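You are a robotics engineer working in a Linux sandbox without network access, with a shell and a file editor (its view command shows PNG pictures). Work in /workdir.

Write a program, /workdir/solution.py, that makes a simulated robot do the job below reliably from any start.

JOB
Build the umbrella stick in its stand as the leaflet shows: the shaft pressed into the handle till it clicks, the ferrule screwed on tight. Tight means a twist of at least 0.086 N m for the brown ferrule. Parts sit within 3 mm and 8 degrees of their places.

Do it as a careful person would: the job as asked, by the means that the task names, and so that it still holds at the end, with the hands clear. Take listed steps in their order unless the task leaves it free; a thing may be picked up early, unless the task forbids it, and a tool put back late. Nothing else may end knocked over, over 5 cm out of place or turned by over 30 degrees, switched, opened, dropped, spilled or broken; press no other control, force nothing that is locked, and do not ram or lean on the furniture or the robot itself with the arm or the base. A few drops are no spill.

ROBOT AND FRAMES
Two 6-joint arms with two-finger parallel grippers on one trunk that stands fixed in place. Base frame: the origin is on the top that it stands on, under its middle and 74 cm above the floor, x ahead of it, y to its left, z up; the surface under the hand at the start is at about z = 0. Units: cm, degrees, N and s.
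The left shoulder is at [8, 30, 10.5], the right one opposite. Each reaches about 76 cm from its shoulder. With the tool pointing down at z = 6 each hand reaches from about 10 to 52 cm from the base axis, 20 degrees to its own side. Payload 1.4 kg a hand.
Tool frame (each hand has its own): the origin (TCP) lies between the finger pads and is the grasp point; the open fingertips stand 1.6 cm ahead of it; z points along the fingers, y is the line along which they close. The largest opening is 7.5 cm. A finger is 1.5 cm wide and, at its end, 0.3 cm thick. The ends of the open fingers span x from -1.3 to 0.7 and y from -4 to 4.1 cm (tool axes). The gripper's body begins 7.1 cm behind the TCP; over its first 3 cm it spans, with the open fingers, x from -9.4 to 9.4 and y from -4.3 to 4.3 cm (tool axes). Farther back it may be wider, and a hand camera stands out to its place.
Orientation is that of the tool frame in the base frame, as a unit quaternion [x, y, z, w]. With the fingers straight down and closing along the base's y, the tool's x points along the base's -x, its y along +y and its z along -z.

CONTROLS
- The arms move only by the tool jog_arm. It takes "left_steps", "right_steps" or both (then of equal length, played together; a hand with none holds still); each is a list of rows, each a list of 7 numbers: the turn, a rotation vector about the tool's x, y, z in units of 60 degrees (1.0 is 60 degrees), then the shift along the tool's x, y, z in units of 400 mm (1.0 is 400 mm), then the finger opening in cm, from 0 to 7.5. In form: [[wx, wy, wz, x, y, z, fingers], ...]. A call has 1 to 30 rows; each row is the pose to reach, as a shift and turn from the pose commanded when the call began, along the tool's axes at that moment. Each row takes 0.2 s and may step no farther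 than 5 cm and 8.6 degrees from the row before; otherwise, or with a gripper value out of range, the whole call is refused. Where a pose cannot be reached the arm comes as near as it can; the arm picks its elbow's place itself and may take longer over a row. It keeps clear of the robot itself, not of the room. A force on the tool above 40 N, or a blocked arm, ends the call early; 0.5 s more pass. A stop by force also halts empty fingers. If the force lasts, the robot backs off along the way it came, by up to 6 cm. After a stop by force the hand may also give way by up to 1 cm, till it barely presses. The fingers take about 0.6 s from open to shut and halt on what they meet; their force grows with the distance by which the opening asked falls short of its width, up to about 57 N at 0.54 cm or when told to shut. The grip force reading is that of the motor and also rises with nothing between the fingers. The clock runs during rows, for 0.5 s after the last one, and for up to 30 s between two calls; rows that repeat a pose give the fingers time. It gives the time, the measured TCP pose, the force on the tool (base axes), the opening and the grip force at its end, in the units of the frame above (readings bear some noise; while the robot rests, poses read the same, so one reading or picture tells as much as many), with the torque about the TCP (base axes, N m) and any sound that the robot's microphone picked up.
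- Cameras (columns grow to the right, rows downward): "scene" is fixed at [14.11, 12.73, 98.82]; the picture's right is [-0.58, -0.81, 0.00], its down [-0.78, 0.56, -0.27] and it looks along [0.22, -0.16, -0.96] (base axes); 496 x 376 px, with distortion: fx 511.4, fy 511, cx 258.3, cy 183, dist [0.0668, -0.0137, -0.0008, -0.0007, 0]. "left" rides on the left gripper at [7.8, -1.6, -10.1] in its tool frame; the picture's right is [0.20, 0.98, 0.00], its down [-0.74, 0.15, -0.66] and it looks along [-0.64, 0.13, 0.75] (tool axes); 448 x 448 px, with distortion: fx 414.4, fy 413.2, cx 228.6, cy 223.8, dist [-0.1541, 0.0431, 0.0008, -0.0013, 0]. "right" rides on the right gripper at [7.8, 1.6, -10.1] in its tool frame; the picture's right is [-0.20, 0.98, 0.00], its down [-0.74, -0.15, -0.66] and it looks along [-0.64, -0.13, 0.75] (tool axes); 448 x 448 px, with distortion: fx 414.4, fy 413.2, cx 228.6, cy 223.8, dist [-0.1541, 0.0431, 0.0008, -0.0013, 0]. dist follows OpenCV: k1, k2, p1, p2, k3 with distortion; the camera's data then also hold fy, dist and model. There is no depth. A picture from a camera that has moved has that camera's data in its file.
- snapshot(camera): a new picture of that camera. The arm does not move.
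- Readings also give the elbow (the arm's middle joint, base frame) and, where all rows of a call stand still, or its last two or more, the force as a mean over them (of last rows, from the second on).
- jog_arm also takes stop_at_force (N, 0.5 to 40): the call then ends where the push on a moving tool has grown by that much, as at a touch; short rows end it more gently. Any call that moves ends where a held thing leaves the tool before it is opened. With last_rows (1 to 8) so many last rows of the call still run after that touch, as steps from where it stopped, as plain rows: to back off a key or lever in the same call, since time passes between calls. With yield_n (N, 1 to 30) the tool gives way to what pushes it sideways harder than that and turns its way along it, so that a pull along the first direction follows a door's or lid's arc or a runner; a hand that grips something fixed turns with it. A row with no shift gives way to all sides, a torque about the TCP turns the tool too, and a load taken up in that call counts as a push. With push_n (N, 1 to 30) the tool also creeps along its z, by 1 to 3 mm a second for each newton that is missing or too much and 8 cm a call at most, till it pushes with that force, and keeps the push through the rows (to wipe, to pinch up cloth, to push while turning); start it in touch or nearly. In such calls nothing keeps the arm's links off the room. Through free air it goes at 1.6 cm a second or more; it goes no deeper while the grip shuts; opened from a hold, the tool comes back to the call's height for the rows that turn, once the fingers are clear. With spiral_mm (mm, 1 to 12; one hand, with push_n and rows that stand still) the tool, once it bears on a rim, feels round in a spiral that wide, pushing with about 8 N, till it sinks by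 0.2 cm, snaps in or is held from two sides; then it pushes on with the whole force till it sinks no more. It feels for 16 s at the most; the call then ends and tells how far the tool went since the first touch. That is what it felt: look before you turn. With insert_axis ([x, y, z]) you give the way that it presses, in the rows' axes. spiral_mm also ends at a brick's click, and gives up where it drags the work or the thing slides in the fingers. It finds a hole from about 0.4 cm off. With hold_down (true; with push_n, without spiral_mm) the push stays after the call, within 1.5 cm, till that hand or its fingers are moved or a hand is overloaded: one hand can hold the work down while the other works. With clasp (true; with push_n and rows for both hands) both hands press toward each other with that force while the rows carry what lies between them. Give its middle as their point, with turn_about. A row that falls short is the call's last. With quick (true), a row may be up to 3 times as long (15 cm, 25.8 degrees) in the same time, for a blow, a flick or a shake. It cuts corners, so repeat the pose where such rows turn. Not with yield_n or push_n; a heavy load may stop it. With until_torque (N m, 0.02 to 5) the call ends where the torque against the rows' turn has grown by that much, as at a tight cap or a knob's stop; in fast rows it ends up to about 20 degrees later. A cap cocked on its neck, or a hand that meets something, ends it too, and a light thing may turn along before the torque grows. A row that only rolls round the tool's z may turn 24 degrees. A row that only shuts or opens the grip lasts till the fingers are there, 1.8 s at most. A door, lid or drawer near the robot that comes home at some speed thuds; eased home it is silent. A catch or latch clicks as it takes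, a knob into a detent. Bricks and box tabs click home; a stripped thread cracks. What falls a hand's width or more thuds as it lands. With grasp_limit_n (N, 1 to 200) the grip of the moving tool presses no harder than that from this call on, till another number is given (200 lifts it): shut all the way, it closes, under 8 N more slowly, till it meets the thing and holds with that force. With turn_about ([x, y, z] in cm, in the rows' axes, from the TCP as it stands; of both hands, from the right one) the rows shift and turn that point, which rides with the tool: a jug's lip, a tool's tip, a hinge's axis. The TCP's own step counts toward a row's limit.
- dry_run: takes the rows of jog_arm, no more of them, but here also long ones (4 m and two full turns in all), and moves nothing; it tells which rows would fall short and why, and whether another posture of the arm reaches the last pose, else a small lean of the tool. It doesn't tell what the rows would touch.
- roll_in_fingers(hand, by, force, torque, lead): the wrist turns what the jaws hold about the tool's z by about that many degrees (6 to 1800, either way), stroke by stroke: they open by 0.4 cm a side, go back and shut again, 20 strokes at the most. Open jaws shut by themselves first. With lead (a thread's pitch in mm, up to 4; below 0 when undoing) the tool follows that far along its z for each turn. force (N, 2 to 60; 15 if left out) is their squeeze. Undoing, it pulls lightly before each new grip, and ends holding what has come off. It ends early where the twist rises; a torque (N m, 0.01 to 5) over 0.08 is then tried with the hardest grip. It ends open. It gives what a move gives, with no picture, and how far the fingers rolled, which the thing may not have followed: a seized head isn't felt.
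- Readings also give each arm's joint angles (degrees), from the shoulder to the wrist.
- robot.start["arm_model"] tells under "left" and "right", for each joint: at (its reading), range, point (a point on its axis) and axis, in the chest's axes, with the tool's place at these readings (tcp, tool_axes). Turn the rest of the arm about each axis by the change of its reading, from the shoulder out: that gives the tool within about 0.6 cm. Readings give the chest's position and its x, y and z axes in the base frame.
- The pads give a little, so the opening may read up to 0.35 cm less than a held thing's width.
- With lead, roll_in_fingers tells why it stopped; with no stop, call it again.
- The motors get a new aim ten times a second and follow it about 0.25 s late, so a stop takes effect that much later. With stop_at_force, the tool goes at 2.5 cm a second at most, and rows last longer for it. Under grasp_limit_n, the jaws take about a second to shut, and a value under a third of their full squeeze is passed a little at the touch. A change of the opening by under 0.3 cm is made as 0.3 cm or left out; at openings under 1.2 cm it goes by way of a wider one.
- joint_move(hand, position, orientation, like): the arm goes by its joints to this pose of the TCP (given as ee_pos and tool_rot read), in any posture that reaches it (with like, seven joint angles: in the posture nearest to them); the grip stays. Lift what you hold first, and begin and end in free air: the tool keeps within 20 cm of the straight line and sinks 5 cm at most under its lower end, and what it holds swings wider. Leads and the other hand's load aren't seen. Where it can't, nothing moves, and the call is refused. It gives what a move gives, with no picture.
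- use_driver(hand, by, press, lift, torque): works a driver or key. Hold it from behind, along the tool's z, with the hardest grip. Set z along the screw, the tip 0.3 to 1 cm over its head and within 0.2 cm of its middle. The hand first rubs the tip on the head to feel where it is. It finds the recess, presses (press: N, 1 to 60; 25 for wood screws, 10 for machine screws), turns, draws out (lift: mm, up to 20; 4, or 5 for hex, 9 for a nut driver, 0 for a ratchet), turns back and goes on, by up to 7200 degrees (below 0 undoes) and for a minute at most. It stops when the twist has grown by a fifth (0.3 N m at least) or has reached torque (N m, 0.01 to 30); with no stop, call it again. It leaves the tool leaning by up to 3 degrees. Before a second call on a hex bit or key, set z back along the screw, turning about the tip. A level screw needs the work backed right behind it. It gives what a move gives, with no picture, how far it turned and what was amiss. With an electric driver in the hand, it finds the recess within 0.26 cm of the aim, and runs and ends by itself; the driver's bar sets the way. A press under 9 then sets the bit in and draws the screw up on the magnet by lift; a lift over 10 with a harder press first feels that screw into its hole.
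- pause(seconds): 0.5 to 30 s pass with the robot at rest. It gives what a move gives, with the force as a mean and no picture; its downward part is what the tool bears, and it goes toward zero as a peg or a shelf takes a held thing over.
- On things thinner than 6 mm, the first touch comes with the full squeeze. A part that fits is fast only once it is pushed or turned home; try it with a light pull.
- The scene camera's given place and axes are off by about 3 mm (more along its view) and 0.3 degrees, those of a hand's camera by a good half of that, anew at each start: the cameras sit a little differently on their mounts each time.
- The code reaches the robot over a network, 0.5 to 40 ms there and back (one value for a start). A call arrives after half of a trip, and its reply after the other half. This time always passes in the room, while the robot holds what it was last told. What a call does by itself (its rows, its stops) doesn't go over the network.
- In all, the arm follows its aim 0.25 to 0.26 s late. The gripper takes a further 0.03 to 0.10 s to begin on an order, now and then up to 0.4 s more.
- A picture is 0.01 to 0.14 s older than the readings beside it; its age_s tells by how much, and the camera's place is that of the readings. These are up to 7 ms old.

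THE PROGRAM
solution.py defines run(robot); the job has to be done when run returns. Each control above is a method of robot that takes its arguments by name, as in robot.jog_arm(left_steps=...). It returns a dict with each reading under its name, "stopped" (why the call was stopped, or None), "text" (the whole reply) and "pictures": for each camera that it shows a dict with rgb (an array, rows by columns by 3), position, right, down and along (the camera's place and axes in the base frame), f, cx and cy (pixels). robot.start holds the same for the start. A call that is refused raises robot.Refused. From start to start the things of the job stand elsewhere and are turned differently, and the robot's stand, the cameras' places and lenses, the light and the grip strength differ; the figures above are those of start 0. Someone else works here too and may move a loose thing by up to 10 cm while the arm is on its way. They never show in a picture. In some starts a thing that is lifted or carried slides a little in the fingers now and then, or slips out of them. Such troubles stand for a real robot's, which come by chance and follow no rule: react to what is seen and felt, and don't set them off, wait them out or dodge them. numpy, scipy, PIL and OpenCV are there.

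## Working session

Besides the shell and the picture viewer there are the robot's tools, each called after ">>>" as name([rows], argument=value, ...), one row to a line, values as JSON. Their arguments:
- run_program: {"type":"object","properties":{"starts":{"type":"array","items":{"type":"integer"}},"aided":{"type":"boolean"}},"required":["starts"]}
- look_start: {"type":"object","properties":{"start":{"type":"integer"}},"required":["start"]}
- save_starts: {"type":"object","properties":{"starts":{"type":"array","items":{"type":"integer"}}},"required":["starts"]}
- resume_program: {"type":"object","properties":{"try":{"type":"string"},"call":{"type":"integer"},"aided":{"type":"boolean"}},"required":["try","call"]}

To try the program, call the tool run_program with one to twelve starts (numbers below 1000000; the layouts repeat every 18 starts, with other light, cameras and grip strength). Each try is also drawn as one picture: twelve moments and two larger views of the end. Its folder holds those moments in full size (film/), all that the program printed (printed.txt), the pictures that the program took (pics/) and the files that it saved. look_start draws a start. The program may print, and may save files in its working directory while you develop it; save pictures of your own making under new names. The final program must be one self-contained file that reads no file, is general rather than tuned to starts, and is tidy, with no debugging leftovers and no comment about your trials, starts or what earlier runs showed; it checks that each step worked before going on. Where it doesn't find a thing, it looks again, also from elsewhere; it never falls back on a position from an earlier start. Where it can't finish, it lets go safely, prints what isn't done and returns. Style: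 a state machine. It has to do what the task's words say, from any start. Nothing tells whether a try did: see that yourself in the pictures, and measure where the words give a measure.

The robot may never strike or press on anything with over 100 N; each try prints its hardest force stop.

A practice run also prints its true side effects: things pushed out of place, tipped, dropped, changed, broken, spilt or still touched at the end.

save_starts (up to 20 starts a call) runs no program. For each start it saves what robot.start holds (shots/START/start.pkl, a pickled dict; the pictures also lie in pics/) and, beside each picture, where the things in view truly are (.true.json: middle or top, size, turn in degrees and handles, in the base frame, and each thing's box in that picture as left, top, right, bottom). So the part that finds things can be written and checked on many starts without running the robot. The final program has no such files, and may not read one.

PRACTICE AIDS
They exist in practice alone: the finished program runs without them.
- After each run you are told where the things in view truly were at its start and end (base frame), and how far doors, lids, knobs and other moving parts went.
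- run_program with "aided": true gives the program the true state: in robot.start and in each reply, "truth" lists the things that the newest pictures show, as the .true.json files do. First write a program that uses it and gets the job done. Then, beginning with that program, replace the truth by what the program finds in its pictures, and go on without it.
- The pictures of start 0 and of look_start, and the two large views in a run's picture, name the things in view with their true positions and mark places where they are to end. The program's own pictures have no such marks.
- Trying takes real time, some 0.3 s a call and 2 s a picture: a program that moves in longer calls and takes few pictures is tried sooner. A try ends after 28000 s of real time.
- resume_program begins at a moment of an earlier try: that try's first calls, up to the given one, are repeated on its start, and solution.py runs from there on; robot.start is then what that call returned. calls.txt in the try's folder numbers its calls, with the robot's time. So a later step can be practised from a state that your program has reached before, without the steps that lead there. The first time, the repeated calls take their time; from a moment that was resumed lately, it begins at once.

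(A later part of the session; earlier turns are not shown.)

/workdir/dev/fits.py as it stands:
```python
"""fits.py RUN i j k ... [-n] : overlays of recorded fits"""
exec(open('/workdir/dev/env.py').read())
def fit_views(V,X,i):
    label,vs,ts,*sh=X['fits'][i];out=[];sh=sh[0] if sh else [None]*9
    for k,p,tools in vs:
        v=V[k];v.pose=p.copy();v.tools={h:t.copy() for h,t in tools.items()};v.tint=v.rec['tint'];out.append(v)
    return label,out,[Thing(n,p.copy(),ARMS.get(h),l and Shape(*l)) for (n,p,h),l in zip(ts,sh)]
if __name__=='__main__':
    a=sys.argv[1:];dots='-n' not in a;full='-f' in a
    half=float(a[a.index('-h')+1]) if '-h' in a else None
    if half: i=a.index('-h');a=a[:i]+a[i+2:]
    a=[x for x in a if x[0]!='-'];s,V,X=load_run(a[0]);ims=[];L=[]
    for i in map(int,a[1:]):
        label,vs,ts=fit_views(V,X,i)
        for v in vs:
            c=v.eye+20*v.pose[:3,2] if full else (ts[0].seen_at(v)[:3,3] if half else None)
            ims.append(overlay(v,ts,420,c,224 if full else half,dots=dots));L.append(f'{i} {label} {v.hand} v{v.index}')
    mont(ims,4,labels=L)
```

>>> run_program(starts=[5,7,13,14], aided=true)

```text
start 5: the program ran to its end; ended at 1611 s after 959 calls; force stops 0; side effects: none; picture: runs/016_start5/film.png
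truly, at the start (base frame, cm): square blue handle middle [42.8, 33.5, 2.8], turned -49.0 degrees; yellow tip cup middle [10.0, -4.1, 0.9], turned -59.0 degrees; buffer spring middle [24.2, 32.9, 1.3], turned 67.0 degrees; slim runner middle [27.2, 0.6, 2.2], turned 7.0 degrees; white stop sleeve middle [20.1, -2.8, 1.1], turned 55.0 degrees; top notch middle [22.9, 6.3, 0.7], turned 108.0 degrees; green felt washer middle [41.5, -7.5, 2.1], turned -90.0 degrees; red rosette middle [24.0, 22.2, 2.1], turned -95.0 degrees; silver top cap middle [28.5, -13.5, 2.3], turned -90.0 degrees; short shaft middle [37.0, 21.2, 9.7], turned -95.0 degrees; brown ferrule middle [43.4, -19.6, 1.9], turned -27.0 degrees; red upper shell middle [40.8, -31.0, 1.8], turned -90.0 degrees; teal upper shell middle [40.8, -25.5, 1.8], turned -90.0 degrees; yellow upper shell middle [40.8, -36.5, 1.8], turned -90.0 degrees; shell board middle [35.0, -31.0, 0.5], turned -90.0 degrees; teal lower shell middle [29.6, -31.0, 1.7], turned -90.0 degrees
truly, at the end (base frame, cm): square blue handle middle [35.0, 4.5, 3.6], turned -88.0 degrees; yellow tip cup middle [35.0, 4.5, 7.3], turned -151.0 degrees; slim runner middle [35.0, 4.5, 11.5], turned -10.0 degrees; white stop sleeve middle [41.2, 12.2, 0.7], turned 7.0 degrees; red rosette middle [35.0, 4.5, 19.0], turned 13.0 degrees; silver top cap middle [35.0, 4.5, 19.6], turned 47.0 degrees; brown ferrule middle [35.0, 4.5, 21.9], turned -92.0 degrees; red lower shell middle [29.6, -36.5, 1.7], turned -90.0 degrees; teal lower shell middle [29.6, -31.0, 1.7], turned -90.0 degrees; yellow upper shell middle [40.8, -36.5, 1.8], turned -90.0 degrees; shell board middle [35.0, -31.0, 0.5], turned -90.0 degrees; yellow lower shell middle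 [29.6, -25.5, 1.7], turned -90.0 degrees; red upper shell middle [40.8, -31.0, 1.8], turned -90.0 degrees; teal upper shell middle [40.8, -25.5, 1.8], turned -90.0 degrees; peg board middle [30.1, 18.7, 2.0], turned -94.0 degrees; button board middle [35.0, -74.0, 1.0], turned -90.0 degrees
Handle: a move ended early: out of reach.
Shaft: it is no longer where it was.
Sleeve: a straight move is out of reach.
Ferrule: twist 0.16 N m.
The umbrella stick is built.

start 7: the program ran to its end; ended at 430 s after 207 calls; force stops 0; side effects: none; picture: runs/016_start7/film.png
truly, at the start (base frame, cm): square blue handle middle [34.9, 15.6, 2.4], turned 165.0 degrees; yellow tip cup middle [22.7, -8.1, 1.8], turned -160.0 degrees; buffer spring middle [20.9, 8.4, 1.3], turned 108.0 degrees; slim runner middle [49.2, -19.3, 2.2], turned -174.0 degrees; white stop sleeve middle [45.0, 3.2, 1.1], turned 115.0 degrees; top notch middle [29.9, 7.5, 0.8], turned 171.0 degrees; green felt washer middle [32.5, -7.0, 2.1], turned -78.0 degrees; red rosette middle [28.4, 26.7, 2.1], turned -106.0 degrees; silver top cap middle [21.0, -15.6, 2.3], turned -78.0 degrees; short shaft middle [40.9, 23.2, 9.7], turned -106.0 degrees; brown ferrule middle [40.9, -6.5, 1.9], turned 28.0 degrees; red upper shell middle [40.8, -31.0, 1.8], turned -90.0 degrees; teal upper shell middle [40.8, -25.5, 1.8], turned -90.0 degrees; yellow upper shell middle [40.8, -36.5, 1.8], turned -90.0 degrees; shell board middle [35.0, -31.0, 0.5], turned -90.0 degrees; teal lower shell middle [29.6, -31.0, 1.7], turned -90.0 degrees
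truly, at the end (base frame, cm): square blue handle middle [21.6, 0.9, 1.5], turned -149.0 degrees; yellow tip cup middle [22.7, -8.1, 1.8], turned -160.0 degrees; buffer spring middle [20.9, 8.4, 1.3], turned 108.0 degrees; slim runner middle [49.2, -19.3, 2.2], turned -174.0 degrees; white stop sleeve middle [45.0, 3.2, 1.1], turned 115.0 degrees; top notch middle [29.9, 7.5, 0.8], turned 171.0 degrees; green felt washer middle [32.5, -7.0, 2.1], turned -78.0 degrees; red rosette middle [28.4, 26.7, 2.1], turned -106.0 degrees; silver top cap middle [21.0, -15.6, 2.3], turned -78.0 degrees; short shaft middle [40.9, 23.2, 9.7], turned -106.0 degrees; brown ferrule middle [40.9, -6.5, 1.9], turned 28.0 degrees; red lower shell middle [29.6, -36.5, 1.7], turned -90.0 degrees; teal lower shell middle [29.6, -31.0, 1.7], turned -90.0 degrees; yellow upper shell middle [40.8, -36.5, 1.8], turned -90.0 degrees; shell board middle [35.0, -31.0, 0.5], turned -90.0 degrees; yellow lower shell middle [29.6, -25.5, 1.7], turned -90.0 degrees
Not done: the handle is not on the stick; the shaft is not on the stick; the cup is not on the stick; the spring is not on the stick; the runner is not on the stick; the sleeve is not on the stick; the notch is not on the stick; the washer is not on the stick; the rosette is not on the stick; the cap is not on the stick; the ferrule is not on the stick.

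start 13: the program ran to its end; ended at 746 s after 439 calls; force stops 0; side effects: none; picture: runs/016_start13/film.png
truly, at the start (base frame, cm): square blue handle middle [29.4, 27.5, 2.8], turned 146.0 degrees; yellow tip cup middle [32.2, 4.1, 1.7], turned -14.0 degrees; buffer spring middle [39.8, -0.5, 1.3], turned 72.0 degrees; slim runner middle [23.6, -5.7, 1.0], turned 107.0 degrees; white stop sleeve middle [43.1, -25.0, 1.1], turned -176.0 degrees; top notch middle [38.1, 24.1, 0.7], turned -65.0 degrees; green felt washer middle [38.3, -12.6, 2.1], turned -87.0 degrees; red rosette middle [23.5, 17.5, 2.1], turned -90.0 degrees; silver top cap middle [25.6, -19.2, 2.3], turned -87.0 degrees; short shaft middle [36.5, 17.5, 9.7], turned -90.0 degrees; brown ferrule middle [36.8, -4.4, 1.9], turned -179.0 degrees; teal upper shell middle [35.8, -30.5, 1.8], turned -90.0 degrees; red upper shell middle [35.8, -36.0, 1.8], turned -90.0 degrees; yellow upper shell middle [35.8, -41.5, 1.8], turned -90.0 degrees; shell board middle [30.0, -36.0, 0.5], turned -90.0 degrees; yellow lower shell middle [24.6, -30.5, 1.7], turned -90.0 degrees
truly, at the end (base frame, cm): square blue handle middle [30.0, -0.5, 3.6], turned 90.0 degrees; yellow tip cup middle [30.0, -0.5, 7.3], turned 30.0 degrees; buffer spring middle [30.0, -0.5, 8.0], turned 57.0 degrees; slim runner middle [15.8, 0.1, 1.0], turned 162.0 degrees; white stop sleeve middle [43.1, -25.0, 1.1], turned -176.0 degrees; top notch middle [38.1, 24.1, 0.7], turned -65.0 degrees; green felt washer middle [38.3, -12.6, 2.1], turned -87.0 degrees; red rosette middle [23.4, 17.5, 2.1], turned -90.0 degrees; silver top cap middle [25.6, -19.2, 2.3], turned -87.0 degrees; short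 shaft middle [30.0, -0.5, 12.6], turned -97.0 degrees; brown ferrule middle [36.8, -4.4, 1.9], turned -179.0 degrees; red lower shell middle [24.6, -41.5, 1.7], turned -90.0 degrees; teal lower shell middle [24.6, -36.0, 1.7], turned -90.0 degrees; yellow upper shell middle [35.8, -41.5, 1.8], turned -90.0 degrees; shell board middle [30.0, -36.0, 0.5], turned -90.0 degrees; yellow lower shell middle [24.6, -30.5, 1.7], turned -90.0 degrees
Not done: the runner is not on the stick; the sleeve is not on the stick; the notch is not on the stick; the washer is not on the stick; the rosette is not on the stick; the cap is not on the stick; the ferrule is not on the stick.

start 14: the program ran to its end; ended at 1361 s after 908 calls; force stops 0; side effects: handle lower1 was pushed out of place; picture: runs/016_start14/film.png
truly, at the start (base frame, cm): square blue handle middle [43.9, 2.5, 2.8], turned -35.0 degrees; yellow tip cup middle [13.8, -15.1, 0.9], turned -89.0 degrees; buffer spring middle [46.0, 8.6, 1.3], turned -69.0 degrees; slim runner middle [18.1, 2.6, 2.2], turned -33.0 degrees; white stop sleeve middle [41.8, -3.0, 1.1], turned 133.0 degrees; top notch middle [30.3, 9.7, 1.0], turned -3.0 degrees; green felt washer middle [43.4, -10.9, 2.1], turned -95.0 degrees; red rosette middle [26.1, 25.5, 2.1], turned -74.0 degrees; silver top cap middle [29.9, -15.8, 2.3], turned -95.0 degrees; short shaft middle [38.6, 29.0, 9.7], turned -74.0 degrees; brown ferrule middle [15.0, -7.4, 1.9], turned -61.0 degrees; red upper shell middle [40.8, -31.0, 1.8], turned -90.0 degrees; teal upper shell middle [40.8, -25.5, 1.8], turned -90.0 degrees; yellow upper shell middle [40.8, -36.5, 1.8], turned -90.0 degrees; shell board middle [35.0,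 -31.0, 0.5], turned -90.0 degrees; peg board middle [33.1, 24.4, 2.0], turned -74.0 degrees
truly, at the end (base frame, cm): square blue handle middle [35.0, 4.5, 3.6], turned -1.0 degrees; yellow tip cup middle [35.0, 4.5, 7.3], turned -48.0 degrees; buffer spring middle [35.1, 4.5, 8.0], turned -72.0 degrees; slim runner middle [35.0, 4.5, 11.5], turned -53.0 degrees; white stop sleeve middle [35.0, 4.5, 14.8], turned 132.0 degrees; top notch middle [35.0, 4.5, 18.0], turned -30.0 degrees; red rosette middle [35.0, 4.5, 19.1], turned -99.0 degrees; silver top cap middle [32.0, 25.1, 1.3], turned 18.0 degrees; short shaft middle [35.0, 4.5, 12.6], turned -91.0 degrees; brown ferrule middle [15.0, -7.4, 1.9], turned -61.0 degrees; red lower shell middle [29.6, -36.5, 1.7], turned -90.0 degrees; teal lower shell middle [29.1, -31.9, 1.7], turned -101.0 degrees; shell board middle [35.0, -31.0, 0.5], turned -90.0 degrees; yellow upper shell middle [40.8, -36.5, 1.8], turned -90.0 degrees; red upper shell middle [40.8, -31.0, 1.8], turned -90.0 degrees; peg board middle [33.1, 24.4, 2.0], turned -75.0 degrees
Cup: it is not on the stand.
Notch: a straight move is out of reach.
Notch: it sits in the fingers so that it cannot be brought to the stand.
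Cap: a straight move is out of reach.
Cap: it sits in the fingers so that it cannot be brought to the stand.
Cap: there is no room to put it down.
Cap: there is no room to put it down.
Cap: there is no room to put it down.
Cap: there is no room to put it down.
Cap: there is no room to put it down.
Clearing the hands: there is no room to put it down.
Not done: the cap is not on the stick; the ferrule is not on the stick.
```

```bash
cd /workdir; cut -c1-260 runs/016_start5/log.txt | grep -v -e hints -e verify -e "settle" | head -150
```

```text
[0 0s] == WAKE None
[7 16s] fixture stand 0.86 [35.08  4.44  0.  ]
[7 16s] fixture board 0.47 [ 34.89 -10.46   0.  ]
[7 16s] fixture board 0.46 [30.41 18.8   0.  ]
[7 16s] == SURVEY None
[52 103s] calibrated 22 7491 [array([ 0.87,  0.07, -0.15,  1.21,  0.29,  1.74]), array([-1.04,  0.53, -0.47,  3.66, -0.8 ,  0.56])] [ 0.16 -1.25  0.  ] [array([33.91,  4.18]), array([ 33.73, -10.77]), array([29.39, 18.43])]
[52 103s] holder [0.33 0.11 0.1  0.1 ]
[52 103s] holder [36.13 20.83  0.9 ] 2 0.33 [-0.07 -0.13 -0.07] [ 0.  -0.2  0. ]
[83 193s] == NEXT None
[83 193s] == PICK handle
[83 193s] grasp left True lean 38 world 38 az 41 open 4.7 [42.15 32.96 -0.12]
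[86 201s] glance 0 0.64 [-0.06  0.19  0.16] [ 0.   -0.    2.46] <42.8 33.5 2.8 t0 y-49>
[88 203s] glance 1 0.56 [-0.    0.01  0.01] [ 0.   -0.   -0.28] <42.8 33.5 2.8 t0 y-49>
[93 211s] gripped 2.92 25.0
[95 215s] lifted 2 2.92 0.51 <42.6 33.6 7.4 t0 y-47>
[95 215s] == SEAT handle
[99 225s] measure 3 0.43/0.43/0.65 held [-0.14 -0.   -0.41] 0.4 target [ 0.04 -0.04 -0.04] [-0.3 -0.1] [0.4 0.7 0.6 0.8] rel [-0.27 -0.01  5.82] tilt 0.8 <34.8 4.5 8.3 t0 y-91>
[102 228s] measure 4 0.42/0.42/0.67 held [-0.02 -0.01 -0.02] -0.8 target [ 0.04  0.   -0.01] [-0.5 -0.2] [0.5 0.8 0.7 0.8] rel [-0.12  0.04  3.96] tilt 0.6 <34.9 4.6 6.4 t1 y-92>
[105 229s] measure 5 0.41/0.41/1.00 held [-0.04 -0.    0.01] -0.4 target [-0.   -0.04  0.01] [-0.5 -0.2] [0.6 0.8 0.6 0.8] rel [ 0.08 -0.07  3.57] tilt 1.0 <35.1 4.4 6.0 t1 y-93>
[106 232s] sank 1.17 dq [-0.    1.32  0.03 -0.1  -0.09 -0.  ] [-2.1  2.4  2. ]
[108 232s] measure 6 0.41/0.41/0.74 held [0.06 0.02 0.03] 1.4 target [ 0.    0.03 -0.03] [-0.5 -0.3] [0.5 0.8 0.3 0.8] rel [-0.04  0.05  2.74] tilt 2.1 <35.0 4.5 5.2 t1 y-93>
[108 232s] enter 0 depth 0.51 beside 0.06
[109 235s] lowered 1.14 for 0.90 [-0.02  0.06]
[110 236s] REPLY None ['left hand out of reach, approached as far as the arm can: row 3 (row 3: the arm would meet the other arm; short by 0.4 cm and 0.0 degrees)']
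[111 237s] TROUBLE a move ended early: out of reach 
[111 237s] == RECOVER handle
[113 241s] == CHECK handle
[115 241s] on stand [0.6  0.21 0.15 0.15] 7 <35.0 4.5 3.6 t0 y-92> <35.0 4.5 3.6 t0 y-92>
[115 241s] == NEXT handle
[115 241s] == PICK shaft
[115 241s] grasp right True lean 57 world 57 az 60 open 2.5 [36.13 20.63  0.9 ]
[119 253s] glance 8 0.49 [-0.14  0.12 -0.29] [-0.    0.   -1.24] <37.0 21.2 9.7 t0 y-95>
[121 255s] glance 9 0.49 [-0.5   0.35 -0.1 ] [-0.   -0.   -0.01] <37.0 21.2 9.7 t0 y-95>
[121 255s] TROUBLE it is no longer where it was 
[121 255s] == RECOVER shaft
[123 259s] == FIND shaft
[125 265s] holder [0.3  0.12 0.12 0.11]
[129 272s] holder [36.13 20.83  0.9 ] 2 0.24 [-0.07 -0.13  0.  ] [ 0.07 -0.4   0.  ]
[129 272s] == PICK shaft
[129 272s] grasp right True lean 57 world 57 az 60 open 2.5 [36.2  20.43  0.9 ]
[133 286s] glance 10 0.49 [-0.31  0.22 -0.33] [-0.   -0.   -0.05] <36.9 21.2 9.7 t0 y-95>
[135 288s] glance 11 0.41 [-0.02 -0.03  0.18] [-0.   -0.   -1.76] <36.9 21.2 9.7 t0 y-95>
[140 295s] gripped 0.68 50.7
[142 298s] lifted 12 0.68 0.55 <36.9 21.2 13.2 t1 y-97>
[142 298s] == INSERT shaft
[146 306s] measure 13 0.66/0.66/0.32 held [-0.33  0.01  0.14] -1.1 target [ 0.08 -0.03  0.01] [-0.1 -0.1] [0.9 0.  0.8 0.5] rel [-0.01  0.37  8.41] tilt 0.4 <35.2 4.9 17.1 t1 y-104>
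[149 308s] measure 14 0.63/0.63/0.44 held [-0.09 -0.02  0.19] -1.2 target [ 0.02  0.22 -0.02] [-0.1 -0.1] [0.9 0.8 0.7 0.5] rel [0.01 0.14 6.83] tilt 1.0 <35.2 4.7 15.5 t1 y-104>
[154 311s] measure 15 0.65/0.65/1.00 held [-0.07 -0.01 -0.02] 0.0 target [0.03 0.06 0.02] [-0.2 -0.1] [0.8 0.9 0.7 0.5] rel [-0.03 -0.04  6.75] tilt 0.6 <35.2 4.6 15.4 t2 y-104>
[159 314s] measure 16 0.67/0.67/1.00 held [ 0.07 -0.    0.03] -0.1 target [ 0.01 -0.02  0.02] [-0.2 -0.1] [0.8 0.7 0.7 0.5] rel [-0.01  0.04  6.75] tilt 0.8 <35.2 4.7 15.4 t1 y-104>
[160 316s] sank 1.2 dq [-0.01  1.93  0.11 -0.09 -0.09  0.03] [-2.4 -1.8  0.6]
[162 316s] measure 17 0.68/0.68/0.43 held [-0.14 -0.02  0.11] -0.3 target [-0.01 -0.02 -0.05] [-0.9 -0.4] [0.8 0.8 0.7 0.5] rel [0.03 0.04 5.35] tilt 1.6 <35.3 4.8 14.0 t3 y-104>
[162 316s] enter 0 depth 1.05 beside 0.05
[163 319s] lowered 4.00 for 3.93 [0.06 0.07]
[164 320s] == PRESS shaft
[176 346s] press 6.0 0.1 [0.1 1.3 4.7]
[177 347s] press 9.6 0.15 [0.6 1.4 9.1]
[178 348s] press 13.2 0.21 [-4.1 -4.6  7.1]
[179 349s] press 16.8 0.36 [ 0.3 -0.7 13.8]
[180 350s] REPLY None ['heard: snap']
[180 350s] press 20.4 0.47 [-0.3  1.3 19.9]
[186 366s] == CHECK shaft
[188 366s] on stand [0.51 0.33 0.32 0.32] 18 <35.0 4.5 12.6 t0 y-107> <35.0 4.5 3.6 t0 y-91>
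[188 366s] == NEXT shaft
[188 366s] == PICK cup
[188 366s] grasp right True lean 38 world 38 az 131 open 5.5 [ 8.88 -3.87 -0.14]
[192 378s] glance 19 0.65 [-0.01 -0.    0.01] [-0.   -0.    0.32] <10.0 -4.1 0.9 t0 y-59>
[194 380s] glance 20 0.7 [-0.03  0.    0.04] [-0.   -0.    0.06] <10.0 -4.1 0.9 t0 y-59>
[199 388s] gripped 3.71 10.7
[201 392s] lifted 21 3.71 0.51 <9.9 -4.2 5.9 t0 y-58>
[201 392s] == THREAD cup
[205 402s] measure 22 0.49/0.49/0.64 held [ 0.02 -0.03  0.04] 1.0 target [-0.24  0.21 -0.02] [0.  0.2] [0.8 0.7 0.9 0.7] rel [ 0.07 -0.1  23.59] tilt 0.7 <35.1 4.4 24.5 t0 y-140>
[208 406s] measure 23 0.55/0.55/0.71 held [-0.02  0.02  0.03] -0.0 target [ 0.13 -0.06  0.11] [-0.1  0.2] [0.8 0.9 0.9 0.8] rel [-0.13  0.06 21.46] tilt 0.9 <34.9 4.6 22.4 t1 y-140>
[211 407s] measure 24 0.58/0.58/1.00 held [-0.   -0.01  0.  ] -0.1 target [ 0.1  -0.06 -0.03] [-0.1  0.2] [0.9 0.8 0.9 0.8] rel [-0.12  0.01 21.65] tilt 0.5 <34.9 4.5 22.6 t0 y-140>
[212 409s] sank 1.17 dq [-0.04  1.48  0.2  -0.1  -0.11  0.03] [-1.2 -2.5 -2.2]
[214 409s] measure 25 0.55/0.55/0.70 held [ 0.02 -0.   -0.03] 0.1 target [-0.01  0.04 -0.01] [-0.2  0.5] [0.9 0.8 0.9 0.7] rel [ 0.05  0.14 20.52] tilt 2.0 <35.1 4.8 21.5 t2 y-140>
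[214 409s] enter 0 depth 0.81 beside 0.14
[215 414s] lowered 18.48 for 18.71 [0.06 0.05]
[216 416s] lowered 17.61 for 17.90 [-0.01 -0.03]
[218 416s] measure 26 0.56/0.56/0.54 held [-0.01  0.01  0.01] -0.2 target [-0.02  0.03 -0.07] [0.1 0.5] [0.8 0.8 0.9 0.7] rel [ 0.02 -0.05 17.67] tilt 0.2 <35.1 4.5 18.5 t0 y-140>
[224 421s] measure 27 0.55/0.55/1.00 held [-0.01 -0.    0.02] -0.1 target [ 0.08  0.01 -0.06] [0.  0.5] [0.8 0.8 0.8 0.7] rel [-0.11 -0.03 17.7 ] tilt 0.2 <34.9 4.5 18.6 t0 y-140>
[228 423s] measure 28 0.57/0.57/1.00 held [ 0.  0. -0.] -0.0 target [ 0.04 -0.03 -0.02] [0.1 0.5] [0.8 0.7 0.8 0.6] rel [-0.11 -0.03 17.71] tilt 0.2 <34.9 4.5 18.6 t0 y-140>
[229 425s] sank 1.26 dq [-0.04  1.71  0.13 -0.08 -0.1   0.01] [-2.2 -2.6 -1.9]
[231 425s] measure 29 0.51/0.51/0.61 held [ 0.01  0.   -0.01] 0.1 target [-0.03  0.03  0.05] [-0.1  0.6] [0.8 0.8 0.8 0.7] rel [ 0.03  0.05 16.39] tilt 2.0 <35.1 4.7 17.3 t2 y-140>
[231 425s] enter 0 depth 0.91 beside 0.06
[232 429s] lowered 14.37 for 14.64 [ 0.06 -0.03]
[233 432s] lowered 12.30 for 12.57 [ 0.04 -0.04]
[234 435s] lowered 10.90 for 10.93 [0.13 0.05]
[236 440s] == CHECK cup
[238 440s] on stand [0.82 0.39 0.13 0.04 0.   0.   0.   0.   0.   0.   0.   0.   0.   0.   0.   0.   0.  ] 30 <35.0 4.5 7.3 t0 y-141> <35.0 4.5 3.6 t0 y-91>
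[238 440s] == NEXT cup
[238 440s] == PICK spring
[238 440s] grasp left True lean 32 world 32 az 82 open 2.9 [23.69 32.56 -0.35]
[242 453s] glance 31 0.67 [-0.24  0.13  0.16] [-0.   -0.   -1.61] <24.2 32.9 1.3 t0 y67>
[244 455s] glance 32 0.64 [0.01 0.02 0.03] [0.   0.   0.21] <24.2 32.9 1.3 t0 y67>
[250 463s] gripped 1.16 19.1
[252 467s] lifted 33 1.16 0.47 <24.2 32.9 6.4 t1 y68>
[252 467s] == THREAD spring
[256 478s] measure 34 0.48/0.48/0.58 held [ 0.21  0.02 -0.16] -0.1 target [-0.16 -0.   -0.01] [-0.2  0.2] [0.4 0.8 0.4 0.9] rel [-0.08  0.29 23.77] tilt 0.4 <35.0 4.8 25.2 t1 y-55>
[259 482s] measure 35 0.45/0.45/0.59 held [-0.11  0.08 -0.04] 0.0 target [0.06 0.   0.08] [-0.4  0.2] [0.2 0.7 0.6 0.8] rel [ 0.2   0.04 21.62] tilt 0.8 <35.2 4.5 23.0 t0 y-55>
[263 484s] measure 36 0.50/0.50/1.00 held [-0.07 -0.09 -0.05] -0.0 target [ 0.02 -0.06  0.03] [-0.6  0.1] [0.3 0.8 0.6 0.8] rel [-0.15  0.06 21.74] tilt 1.0 <34.9 4.6 23.0 t1 y-56>
[264 487s] sank 1.26 dq [-0.04  2.08  0.01 -0.06 -0.01 -0.02] [-1.7  0.7 -1.6]
[266 487s] measure 37 0.45/0.45/0.64 held [ 0.03 -0.02 -0.08] 0.0 target [0.03 0.   0.05] [-0.4  0. ] [0.2 0.7 0.5 0.9] rel [ 0.06 -0.15 20.44] tilt 2.8 <35.2 4.3 21.8 t3 y-56>
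[266 487s] enter 0 depth 0.89 beside 0.16
[267 493s] lowered 18.43 for 18.69 [-0.04 -0.04]
[268 495s] lowered 17.63 for 17.90 [-0.03 -0.02]
[270 495s] measure 38 0.43/0.43/0.56 held [-0.1   0.08 -0.09] -0.0 target [-0.06  0.04 -0.06] [-0.7  0. ] [0.2 0.5 0.3 0.8] rel [ 0.11 -0.04 17.82] tilt 0.9 <35.1 4.4 18.9 t1 y-56>
[276 499s] measure 39 0.45/0.45/1.00 held [ 0.18 -0.03  0.15] -0.1 target [-0.01  0.09  0.12] [-0.5  0.2] [0.3 0.8 0.4 0.9] rel [-0.14  0.01 17.4 ] tilt 0.9 <34.9 4.5 18.9 t0 y-56>
[281 503s] measure 40 0.43/0.43/1.00 held [-0.17  0.04 -0.15] -0.0 target [ 0.06 -0.04 -0.12] [-0.6  0.1] [0.3 0.6 0.5 0.9] rel [-0.04  0.08 17.96] tilt 0.3 <34.9 4.5 19.1 t0 y-57>
[288 508s] measure 41 0.44/0.44/1.00 held [-0.03 -0.01  0.05] -0.0 target [ 0.   -0.04 -0.  ] [-0.6  0.1] [0.2 0.5 0.5 0.9] rel [-0.06  0.07 17.82] tilt 0.4 <34.9 4.6 19.0 t0 y-57>
[289 510s] sank 1.37 dq [-0.02  2.27 -0.01 -0.04 -0.03 -0.01] [-2.3  1.3 -1.4]
[291 510s] measure 42 0.48/0.48/0.56 held [ 0.05 -0.03 -0.03] -0.0 target [ 0.04 -0.04 -0.03] [-0.3 -0.1] [0.3 0.7 0.5 0.8] rel [ 0.04 -0.02 16.45] tilt 2.2 <35.2 4.4 17.6 t2 y-57>
[291 510s] enter 0 depth 0.85 beside 0.05
[292 515s] lowered 14.33 for 14.63 [0.09 0.11]
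[293 518s] lowered 12.32 for 12.53 [0.07 0.14]
[294 521s] lowered 10.71 for 10.52 [ 0.08 -0.06]
[295 523s] lowered 10.60 for 9.93 [ 0.06 -0.04]
[297 523s] measure 43 0.41/0.41/0.21 held [-0.05 -0.03  0.09] -0.0 target [-0.02 -0.11 -0.1 ] [-1.  -1.5] [0.3 0.8 0.  0. ] rel [ 0.12 -0.01 10.65] tilt 2.1 <35.2 4.4 11.8 t1 y-57>
[299 528s] lowered 10.55 for 9.93 [ 0.11 -0.12]
[301 528s] measure 44 0.38/0.38/0.21 held [ 0.02 -0.   -0.03] 0.0 target [ 0.02 -0.03 -0.09] [-0.3 -0.3] [0.4 0.8 0.  0. ] rel [ 0.06 -0.07 10.65] tilt 1.1 <35.1 4.4 11.8 t1 y-57>
[303 532s] lowered 10.57 for 9.93 [ 0.12 -0.16]
[305 532s] measure 45 0.38/0.38/0.23 held [0.17 0.   0.08] -0.0 target [ 0.05 -0.08 -0.07] [-0.2 -0.2] [0.2 0.8 0.  0. ] rel [-0.   -0.   10.48] tilt 1.2 <35.2 4.4 11.8 t1 y-57>
[308 538s] == CHECK spring
[310 538s] on stand [0.52 0.26 0.26 0.13 0.23 0.16 0.14 0.15 0.13 0.13 0.16 0.14 0.15 0.11 0.1  0.08 0.09] 46 <35.1 4.5 8.0 t0 y-59> <35.0 4.5 3.6 t0 y-91>
[310 538s] == NEXT spring
[310 538s] == PICK runner
[310 538s] grasp right True lean 38 world 38 az 59 open 4.0 [26.16  0.28 -0.31]
[314 547s] glance 47 0.7 [-0.13  0.29  0.23] [-0.    0.    0.71] <27.2 0.6 2.2 t0 y7>
[316 549s] glance 48 0.7 [-0.    0.02  0.03] [ 0.   -0.   -0.33] <27.2 0.6 2.2 t0 y7>
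[319 554s] gripped 2.18 9.4
[321 558s] lifted 49 2.18 0.71 <27.2 0.6 7.0 t0 y6>
[321 558s] == THREAD runner
[325 567s] measure 50 0.79/0.79/0.65 held [-0.08 -0.03  0.13] 0.0 target [ 0.    0.15 -0.04] [0.2 0. ] [0.8 0.7 0.9 0.8] rel [ 0.05  0.03 23.75] tilt 0.6 <35.1 4.5 26.0 t0 y-2>
[328 571s] measure 51 0.80/0.80/0.68 held [-0.   -0.    0.01] -0.1 target [ 0.05 -0.02  0.1 ] [0.2 0.1] [0.8 0.7 0.9 0.8] rel [ 0.12  0.08 21.45] tilt 0.2 <35.2 4.6 23.7 t1 y-2>
[338 579s] measure 52 0.81/0.81/1.00 held [-0.  0. -0.] -0.1 target [ 0.13 -0.1  -0.09] [0.2 0.1] [0.8 0.6 0.9 0.7] rel [-0.18  0.11 21.99] tilt 0.4 <34.9 4.6 24.2 t0 y-1>
[342 581s] measure 53 0.82/0.82/1.00 held [ 0. -0.  0.] 0.1 target [ 0.02  0.   -0.03] [0.  0.1] [0.8 0.7 0.9 0.7] rel [-0.12 -0.12 21.69] tilt 0.5 <34.9 4.4 23.9 t1 y-2>
[343 583s] sank 1.21 dq [-0.1   1.86  0.12 -0.13 -0.09 -0.01] [-3.2 -2.9 -4.1]
[345 583s] measure 54 0.84/0.84/0.65 held [ 0.01  0.   -0.01] 0.0 target [-0.    0.03  0.04] [-0.   0.4] [0.8 0.7 0.9 0.8] rel [ 0.13  0.11 20.26] tilt 2.1 <35.2 4.7 22.5 t2 y-2>
[345 583s] enter 0 depth 1.07 beside 0.17
[346 589s] lowered 18.19 for 18.51 [ 0.12 -0.  ]
[348 589s] measure 55 0.83/0.83/0.60 held [-0.  0.  0.] 0.0 target [ 0.06 -0.03  0.08] [-0.1  0.3] [0.8 0.7 0.9 0.7] rel [ 0.06  0.03 18.12] tilt 0.4 <35.1 4.5 20.4 t0 y-2>
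[351 590s] measure 56 0.83/0.83/1.00 held [-0. -0. -0.] -0.1 target [-0.04  0.04 -0.03] [-0.2  0.2] [0.9 0.7 0.9 0.7] rel [-0.01 -0.08 17.78] tilt 0.6 <35.0 4.4 20.0 t1 y-2>
[352 592s] sank 1.33 dq [-0.05  1.6   0.14 -0.06 -0.12  0.01] [-1.2 -1.  -0.4]
[354 592s] measure 57 0.80/0.80/0.63 held [ 0.    0.   -0.01] 0.2 target [ 0.02 -0.04 -0.14] [-0.3 -0. ] [0.8 0.7 0.9 0.7] rel [ 0.09  0.07 16.72] tilt 2.7 <35.2 4.6 18.8 t2 y-2>
[354 592s] enter 0 depth 0.58 beside 0.11
[355 598s] lowered 14.43 for 14.78 [0.07 0.03]
[356 601s] lowered 12.43 for 12.63 [0.04 0.09]
[357 604s] lowered 10.38 for 10.63 [ 0.08 -0.  ]
[359 608s] == CHECK runner
[361 608s] on stand [0.74 0.31 0.2  0.14 0.1  0.08 0.05 0.05 0.05 0.06 0.06 0.04 0.05 0.04] 58 <35.1 4.5 11.5 t0 y-2> <35.0 4.5 3.6 t0 y-91>
[361 608s] == NEXT runner
```

View /workdir/runs/016_start5/film.png

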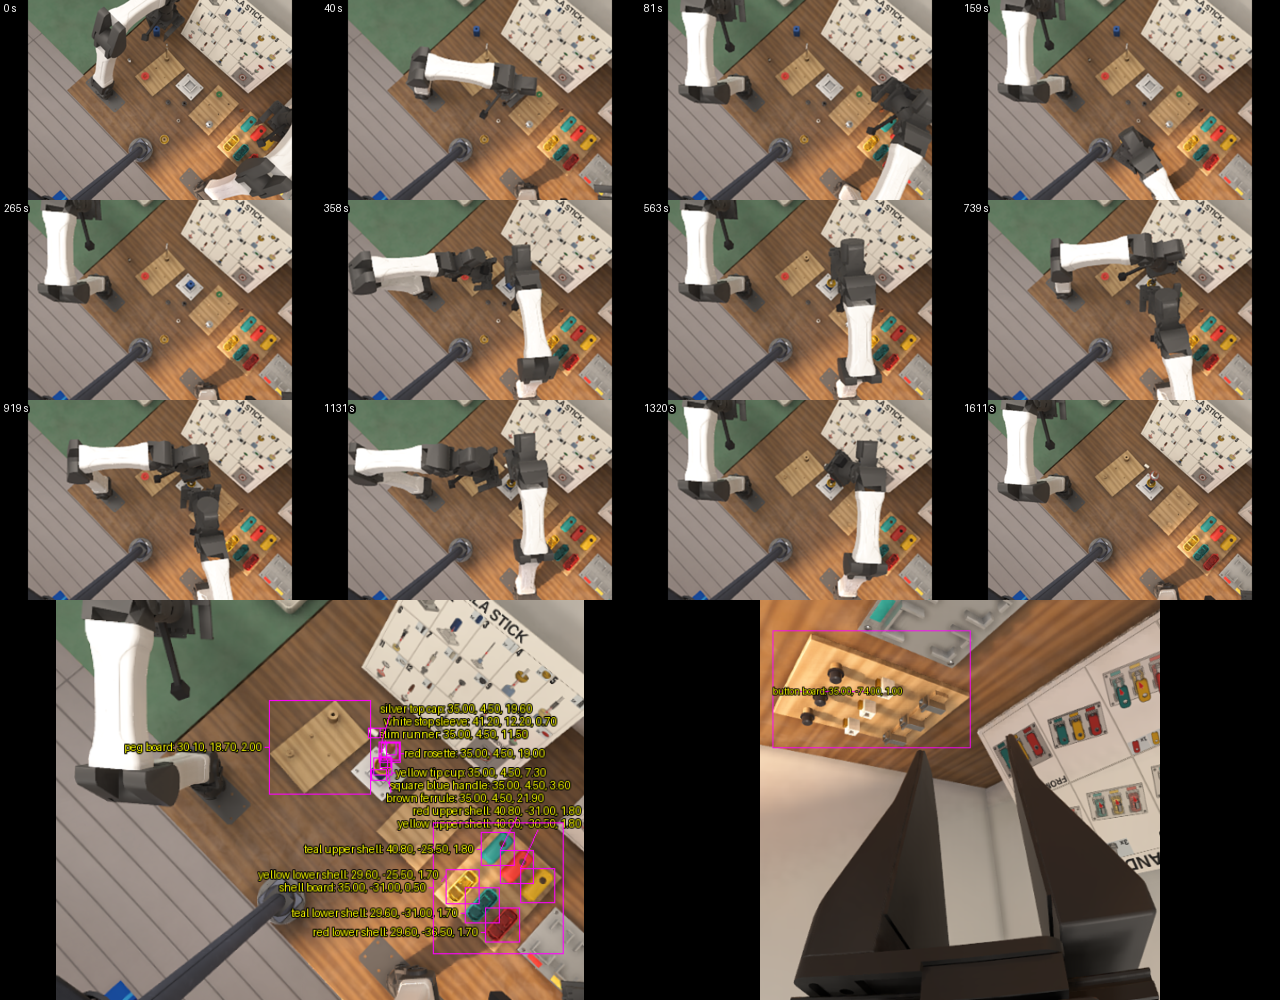

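```bash
cd /workdir; cat > dev/lg.sh <<'E'
#!/bin/bash
# lg.sh RUN [from-pattern] [n] : compact log
d=$(ls -d /workdir/runs/$1* | head -1)
cut -c1-250 $d/log.txt | grep -v -e hints -e verify | sed -n "/${2:-WAKE}/,\$p" | head -${3:-80} | sed -e 's/  */ /g' -e 's/\[ /[/g' -e 's/ \]/]/g'
E
chmod +x dev/lg.sh; dev/lg.sh 016_start5 "PICK sleeve" 60; dev/lg.sh 016_start5 "SCREW" 40
```

```text
[361 608s] == PICK sleeve
[361 608s] grasp left True lean 38 world 38 az -69 open 3.1 [18.87 -2.82 -0.02]
[365 618s] glance 59 0.78 [0.06 -0.01 0.06] [-0. -0. 0.43] <20.1 -2.8 1.1 t0 y55>
[367 621s] glance 60 0.81 [-0. 0.02 -0.03] [-0. -0. 0.32] <20.1 -2.8 1.1 t0 y55>
[370 626s] gripped 1.26 13.2
[372 630s] lifted 61 1.26 0.61 <20.1 -2.7 5.9 t0 y55>
[372 630s] == THREAD sleeve
[376 638s] measure 62 0.32/0.32/0.72 held [-0.12 0.03 0.13] 0.4 target [0.17 0.17 -0.08] [0.2 0.5] [0.8 0.5 0.8 0.8] rel [-0.06 -0.45 23.68] tilt 0.6 <35.4 4.4 24.7 t0 y80>
[379 642s] measure 63 0.34/0.34/0.74 held [-0.06 0.01 0.08] -0.1 target [0.27 0.18 -0.03] [0.7 1.2] [0.9 0.4 0.8 0.8] rel [-0.17 -0.42 21.79] tilt 0.9 <35.3 4.5 22.8 t0 y79>
[379 642s] settle 0 5.5
[385 646s] measure 64 0.33/0.33/1.00 held [0.01 -0. -0.01] 0.1 target [-0.01 -0.02 -0.02] [0.8 1.3] [0.9 0.4 0.8 0.8] rel [-0.04 0.06 21.67] tilt 0.9 <35.5 5.0 22.7 t1 y81>
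[386 648s] sank 1.19 dq [0.06 1.1 -0.3 -1.01 0.01 -0.03] [-2.4 1.8 2.]
[388 648s] measure 65 0.33/0.33/0.65 held [0.03 -0.01 -0.03] 0.2 target [0.4 -0.38 -0.06] [1.8 0.2] [0.8 0.4 0.8 0.8] rel [0.03 0.06 21.44] tilt 0.5 <36.1 4.6 22.4 t1 y81>
[388 648s] enter 0 depth -0.11 beside 0.06
[391 651s] measure 66 0.34/0.34/0.74 held [-0.02 0.01 0.04] 0.2 target [0.05 0.09 -0.] [1.1 1.6] [0.8 0.4 0.8 0.8] rel [0.1 -0.22 21.81] tilt 0.7 <35.7 4.8 22.8 t1 y81>
[391 651s] settle 0 4.5
[397 655s] measure 67 0.33/0.33/1.00 held [0. -0. -0.02] -0.0 target [0.02 0.03 -0.] [1.3 1.7] [0.8 0.3 0.8 0.8] rel [-0.16 0.03 21.69] tilt 1.0 <35.4 5.1 22.7 t1 y81>
[398 657s] sank 1.21 dq [0.09 1.12 -0.2 -1.34 0.02 -0.] [-2.4 1.3 1.4]
[400 657s] measure 68 0.32/0.32/0.64 held [0.02 -0. -0.02] 0.3 target [0.51 -0.47 -0.1] [2.4 0.5] [0.8 0.4 0.8 0.8] rel [-0.08 0.02 21.46] tilt 1.2 <36.1 4.5 22.4 t1 y81>
[400 657s] enter 1 depth -0.13 beside 0.08
[403 659s] measure 69 0.34/0.34/0.73 held [-0.01 0. 0.02] 0.1 target [-0.06 -0.05 0.03] [1.3 1.7] [0.8 0.5 0.8 0.8] rel [0.02 -0.04 21.75] tilt 0.5 <35.6 5.0 22.7 t2 y81>
[403 659s] settle 0 1.5
[409 663s] measure 70 0.32/0.32/1.00 held [0. -0. -0.02] -0.3 target [-0.05 -0.07 -0.07] [1.2 1.7] [0.8 0.3 0.8 0.8] rel [-0.11 0.04 21.72] tilt 0.6 <35.5 5.1 22.7 t2 y81>
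[410 665s] sank 1.24 dq [-0.04 1.23 -0.31 -1.14 -0.01 0.01] [-2.3 2. 0.5]
[412 665s] measure 71 0.31/0.31/0.64 held [0.02 -0.01 -0.02] -0.0 target [0.4 -0.49 -0.04] [1.9 0.2] [0.8 0.4 0.8 0.8] rel [0.06 0.11 21.42] tilt 1.4 <36.1 4.6 22.4 t2 y81>
[412 665s] enter 2 depth -0.09 beside 0.12
[415 667s] measure 72 0.33/0.33/0.74 held [-0.01 0.01 0.03] 0.4 target [0.03 0.05 0.04] [1.3 1.7] [0.8 0.4 0.8 0.8] rel [0.07 -0.13 21.7] tilt 0.3 <35.6 4.9 22.7 t2 y81>
[415 667s] settle 0 3.2
[421 672s] measure 73 0.33/0.33/1.00 held [-0.01 -0. 0.01] -0.2 target [0.02 -0. -0.01] [1.3 1.8] [0.8 0.4 0.8 0.8] rel [-0.1 0.09 21.81] tilt 0.5 <35.5 5.2 22.8 t2 y81>
[422 674s] sank 1.33 dq [0.02 1.13 -0. -1.26 0. 0.02] [-2.5 2. 0.7]
[424 674s] measure 74 0.34/0.34/0.66 held [0. 0. 0.] -0.0 target [0.36 -0.47 -0.05] [2. 0.4] [0.7 0.4 0.8 0.8] rel [0.09 0.14 21.43] tilt 1.5 <36.1 4.7 22.4 t2 y81>
[424 674s] enter 3 depth -0.10 beside 0.16
[427 676s] measure 75 0.33/0.33/0.74 held [-0.01 -0. 0.01] -0.1 target [-0. 0.03 -0.03] [1.4 1.9] [0.8 0.4 0.9 0.8] rel [0.05 -0.09 21.85] tilt 0.4 <35.6 4.9 22.8 t2 y81>
[427 676s] settle 0 4.1
[430 677s] measure 76 0.31/0.31/1.00 held [0.01 -0.01 -0.03] -0.1 target [-0.03 0.01 -0.06] [1.5 1.9] [0.8 0.4 0.9 0.8] rel [-0.19 0.01 21.77] tilt 0.8 <35.4 5.1 22.7 t2 y81>
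[431 679s] sank 1.29 dq [-0.04 1.29 -0.29 -1.29 0. -0.02] [-2.6 1.2 0.7]
[433 679s] measure 77 0.31/0.31/0.63 held [-0.01 -0. 0.01] -0.2 target [0.53 -0.52 -0.] [2.4 0.4] [0.8 0.4 0.8 0.8] rel [-0.04 0.03 21.45] tilt 1.5 <36.1 4.5 22.4 t2 y81>
[433 679s] enter 4 depth -0.12 beside 0.05
[436 681s] measure 78 0.33/0.33/0.73 held [-0. 0. 0.01] 0.3 target [0.14 0.06 0.07] [1.6 2.1] [0.9 0.3 0.9 0.8] rel [-0.11 -0.24 21.69] tilt 0.4 <35.6 4.9 22.6 t2 y81>
[436 681s] settle 0 2.8
[443 686s] measure 79 0.34/0.34/1.00 held [0. -0. -0.01] -0.0 target [-0.02 0. -0.04] [1.8 2.3] [0.8 0.2 0.9 0.8] rel [0.07 0.03 21.74] tilt 0.5 <35.8 5.2 22.7 t3 y82>
[444 688s] sank 1.26 dq [0.09 2.16 0.03 -0.06 0.11 -0.] [-1.2 1.2 -1.7]
[446 688s] measure 80 0.36/0.36/0.76 held [0.03 0.01 -0.03] -0.0 target [0.06 0.09 -0.02] [1.9 2.3] [0.8 0.2 0.8 0.8] rel [0.34 -0.2 20.45] tilt 2.4 <36.1 4.9 21.3 t3 y82>
[446 688s] enter 5 depth 0.88 beside 0.40
[447 694s] lowered 20.31 for 18.64 [0.86 -0.74]
[449 694s] measure 81 0.35/0.35/0.66 held [-0.03 0.01 0.05] 0.4 target [0.69 -0.33 -0.15] [3.3 1.6] [0.8 0.3 0.8 0.8] rel [0.22 -0.46 20.44] tilt 5.4 <36.5 4.4 21.3 t6 y82>
[451 700s] lowered 20.29 for 18.69 [0.81 -0.77]
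[453 700s] measure 82 0.38/0.38/0.65 held [-0.08 0.03 0.16] 1.0 target [0.68 -0.64 0.21] [2.9 0.9] [0.6 0.2 0.4 0.8] rel [0.27 -0.22 20.03] tilt 4.7 <36.3 4.3 21.3 t6 y81>
[455 707s] lowered 19.41 for 18.65 [0.4 -0.36]
[457 707s] measure 83 0.37/0.37/0.00 held [0.09 -0.05 -0.2] -1.1 target [0.11 -0.19 -0.12] [2.3 1.7] [0.9 0.3 0.8 0.8] rel [0.1 -0.07 19.62] tilt 3.9 <35.8 4.8 20.4 t6 y81>
[460 711s] measure 84 0.36/0.36/0.00 held [0.03 -0.01 -0.04] 0.0 target [-0.05 -0.11 -0.11] [1.9 1.7] [0.8 0.3 0.9 0.8] rel [-0.04 0.09 19.92] tilt 0.9 <35.5 5.0 20.7 t4 y81>
[460 711s] settle 0 12.4
[468 719s] measure 85 0.27/0.35/1.00 held [0.08 -0.04 -0.12] -0.4 target [-0.03 -0.26 0.08] [2.2 1.] [0.7 0.3 0.7 0.8] rel [-0.15 0.34 17.54] tilt 1.0 <35.5 4.8 18.4 t3 y80>
[468 719s] settle 0 5.8
[474 723s] measure 86 0.26/0.31/1.00 held [0.08 -0.02 -0.21] -1.3 target [0.12 -0.3 0.06] [2.6 0.4] [0.6 0.3 0.5 0.8] rel [-0.3 0.43 17.55] tilt 2.4 <35.6 4.5 18.4 t2 y79>
[474 723s] settle 0 7.4
[480 728s] measure 87 0.27/0.28/1.00 held [0.25 -0.07 -0.27] 0.7 target [0.2 -0.22 -0.1] [2.9 -0.1] [0.3 0.2 0.4 0.8] rel [-0.58 0.42 17.69] tilt 0.4 <35.8 4.0 18.3 t2 y78>
[480 728s] settle 0 8.8
[486 732s] measure 88 0.22/0.26/1.00 held [-0.07 0.02 1.44] -22.8 target [-0.14 0.15 -0.04] [4.1 0.7] [0.4 0.2 0.3 0.9] rel [0.78 -0.76 16.62] tilt 23.4 <36.3 3.6 18.3 t2 y78>
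[486 732s] settle 0 12.5
[761 1186s] == SCREW ferrule
[772 1217s] stroke 8 [0.09 0.03 0.09 0.1] 0.077 9.6 <34.0 4.3 23.1 t2 y-53> <34.6 4.4 12.6 t2 y-109>
[781 1237s] stroke 8 [0.12 0.12 0.1 0.12] 0.115 10.3 <33.3 4.5 23.1 t5 y-141> <34.1 4.5 13.5 t5 y-110>
[790 1256s] stroke 8 [0.07 0.12 0.09 0.11] 0.097 6.9 <34.5 4.5 22.6 t2 y132> <34.7 4.5 12.9 t2 y-112>
[799 1276s] stroke 8 [0.12 0.1 0.13 0.1] 0.116 10.0 <34.6 4.6 22.5 t1 y44> <34.8 4.5 12.9 t1 y-112>
[808 1295s] stroke 8 [0.07 0.07 0.1 0.12] 0.091 10.3 <34.6 4.6 22.8 t1 y-46> <34.8 4.5 13.2 t1 y-113>
[817 1314s] stroke 8 [0.11 0.13 0.15 0.09] 0.119 9.1 <33.8 4.5 22.9 t3 y-130> <34.4 4.5 13.3 t3 y-111>
[826 1333s] stroke 8 [0.09 0.07 0.13 0.13] 0.107 11.8 <34.5 4.5 22.6 t1 y144> <34.8 4.5 13.0 t1 y-113>
[835 1352s] stroke 8 [0.09 0.07 0.13 0.13] 0.103 10.3 <34.7 4.6 22.8 t1 y59> <34.8 4.5 13.2 t1 y-113>
[844 1372s] stroke 8 [0.11 0.1 0.1 0.14] 0.112 10.6 <34.6 4.7 22.6 t1 y-26> <34.8 4.6 13.0 t1 y-113>
[853 1391s] stroke 8 [0.08 0.12 0.14 0.13] 0.117 9.4 <34.3 4.6 22.6 t2 y-113> <34.6 4.5 13.1 t2 y-112>
[862 1410s] stroke 8 [0.11 0.09 0.1 0.15] 0.115 10.2 <34.4 4.6 22.5 t2 y160> <34.7 4.6 13.0 t2 y-112>
[871 1430s] stroke 8 [0.1 0.07 0.12 0.11] 0.1 7.3 <34.4 4.7 22.3 t2 y74> <34.7 4.6 12.8 t2 y-111>
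[880 1450s] stroke 36 [0.05 0.1 0.08 0.09] 0.083 30.3 <34.8 4.6 22.1 t1 y-14> <34.9 4.5 12.6 t1 y-113>
[889 1469s] stroke 36 [0.08 0.12 0.11 0.11] 0.105 34.6 <34.8 4.7 22.3 t1 y-104> <34.9 4.6 12.9 t1 y-112>
[898 1488s] stroke 36 [0.1 0.08 0.08 0.14] 0.099 34.5 <34.8 4.6 22.0 t1 y167> <34.9 4.6 12.6 t1 y-113>
[907 1507s] stroke 36 [0.11 0.12 0.11 0.11] 0.112 32.9 <34.8 4.7 22.2 t1 y77> <34.9 4.6 12.8 t1 y-112>
[916 1526s] stroke 36 [0.08 0.08 0.15 0.11] 0.106 33.3 <34.9 4.7 22.3 t1 y-11> <34.9 4.6 13.0 t1 y-114>
[925 1545s] stroke 36 [0.1 0.16 0.23 0.33] 0.205 33.2 <34.6 4.7 21.9 t1 y-92> <34.8 4.6 12.6 t1 y-117>
[934 1565s] stroke 36 [0.25 0.28 0.26 0.28] 0.266 30.6 <34.7 4.6 21.9 t1 y-98> <34.9 4.6 12.6 t1 y-117>
[943 1584s] stroke 36 [0.25 0.26 0.26 0.32] 0.27 30.0 <34.6 4.6 21.9 t1 y-105> <34.8 4.6 12.6 t1 y-117>
[944 1586s] twists [0. -0.02 -0. -0.01 0.01 0. 0.1 0.16 0.16]
[949 1594s] turned back <34.4 4.3 22.1 t2 y-89> <34.7 4.4 12.8 t2 y-101>
[951 1598s] == CHECK ferrule
[953 1598s] on stand [0.21 0.07] 143 <35.0 4.5 21.9 t0 y-92> <35.0 4.5 3.6 t0 y-88>
[958 1605s] on stand [0.3 0.1] 144 <35.0 4.5 21.9 t0 y-92> <35.0 4.5 3.6 t0 y-88>
[958 1605s] == NEXT ferrule
[958 1605s] == FINISH ferrule
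```

```bash
cd /workdir; python3 dev/fits.py 016_start5 62 64 65 79 80 82 -h 60
```

```text
(no output)
```

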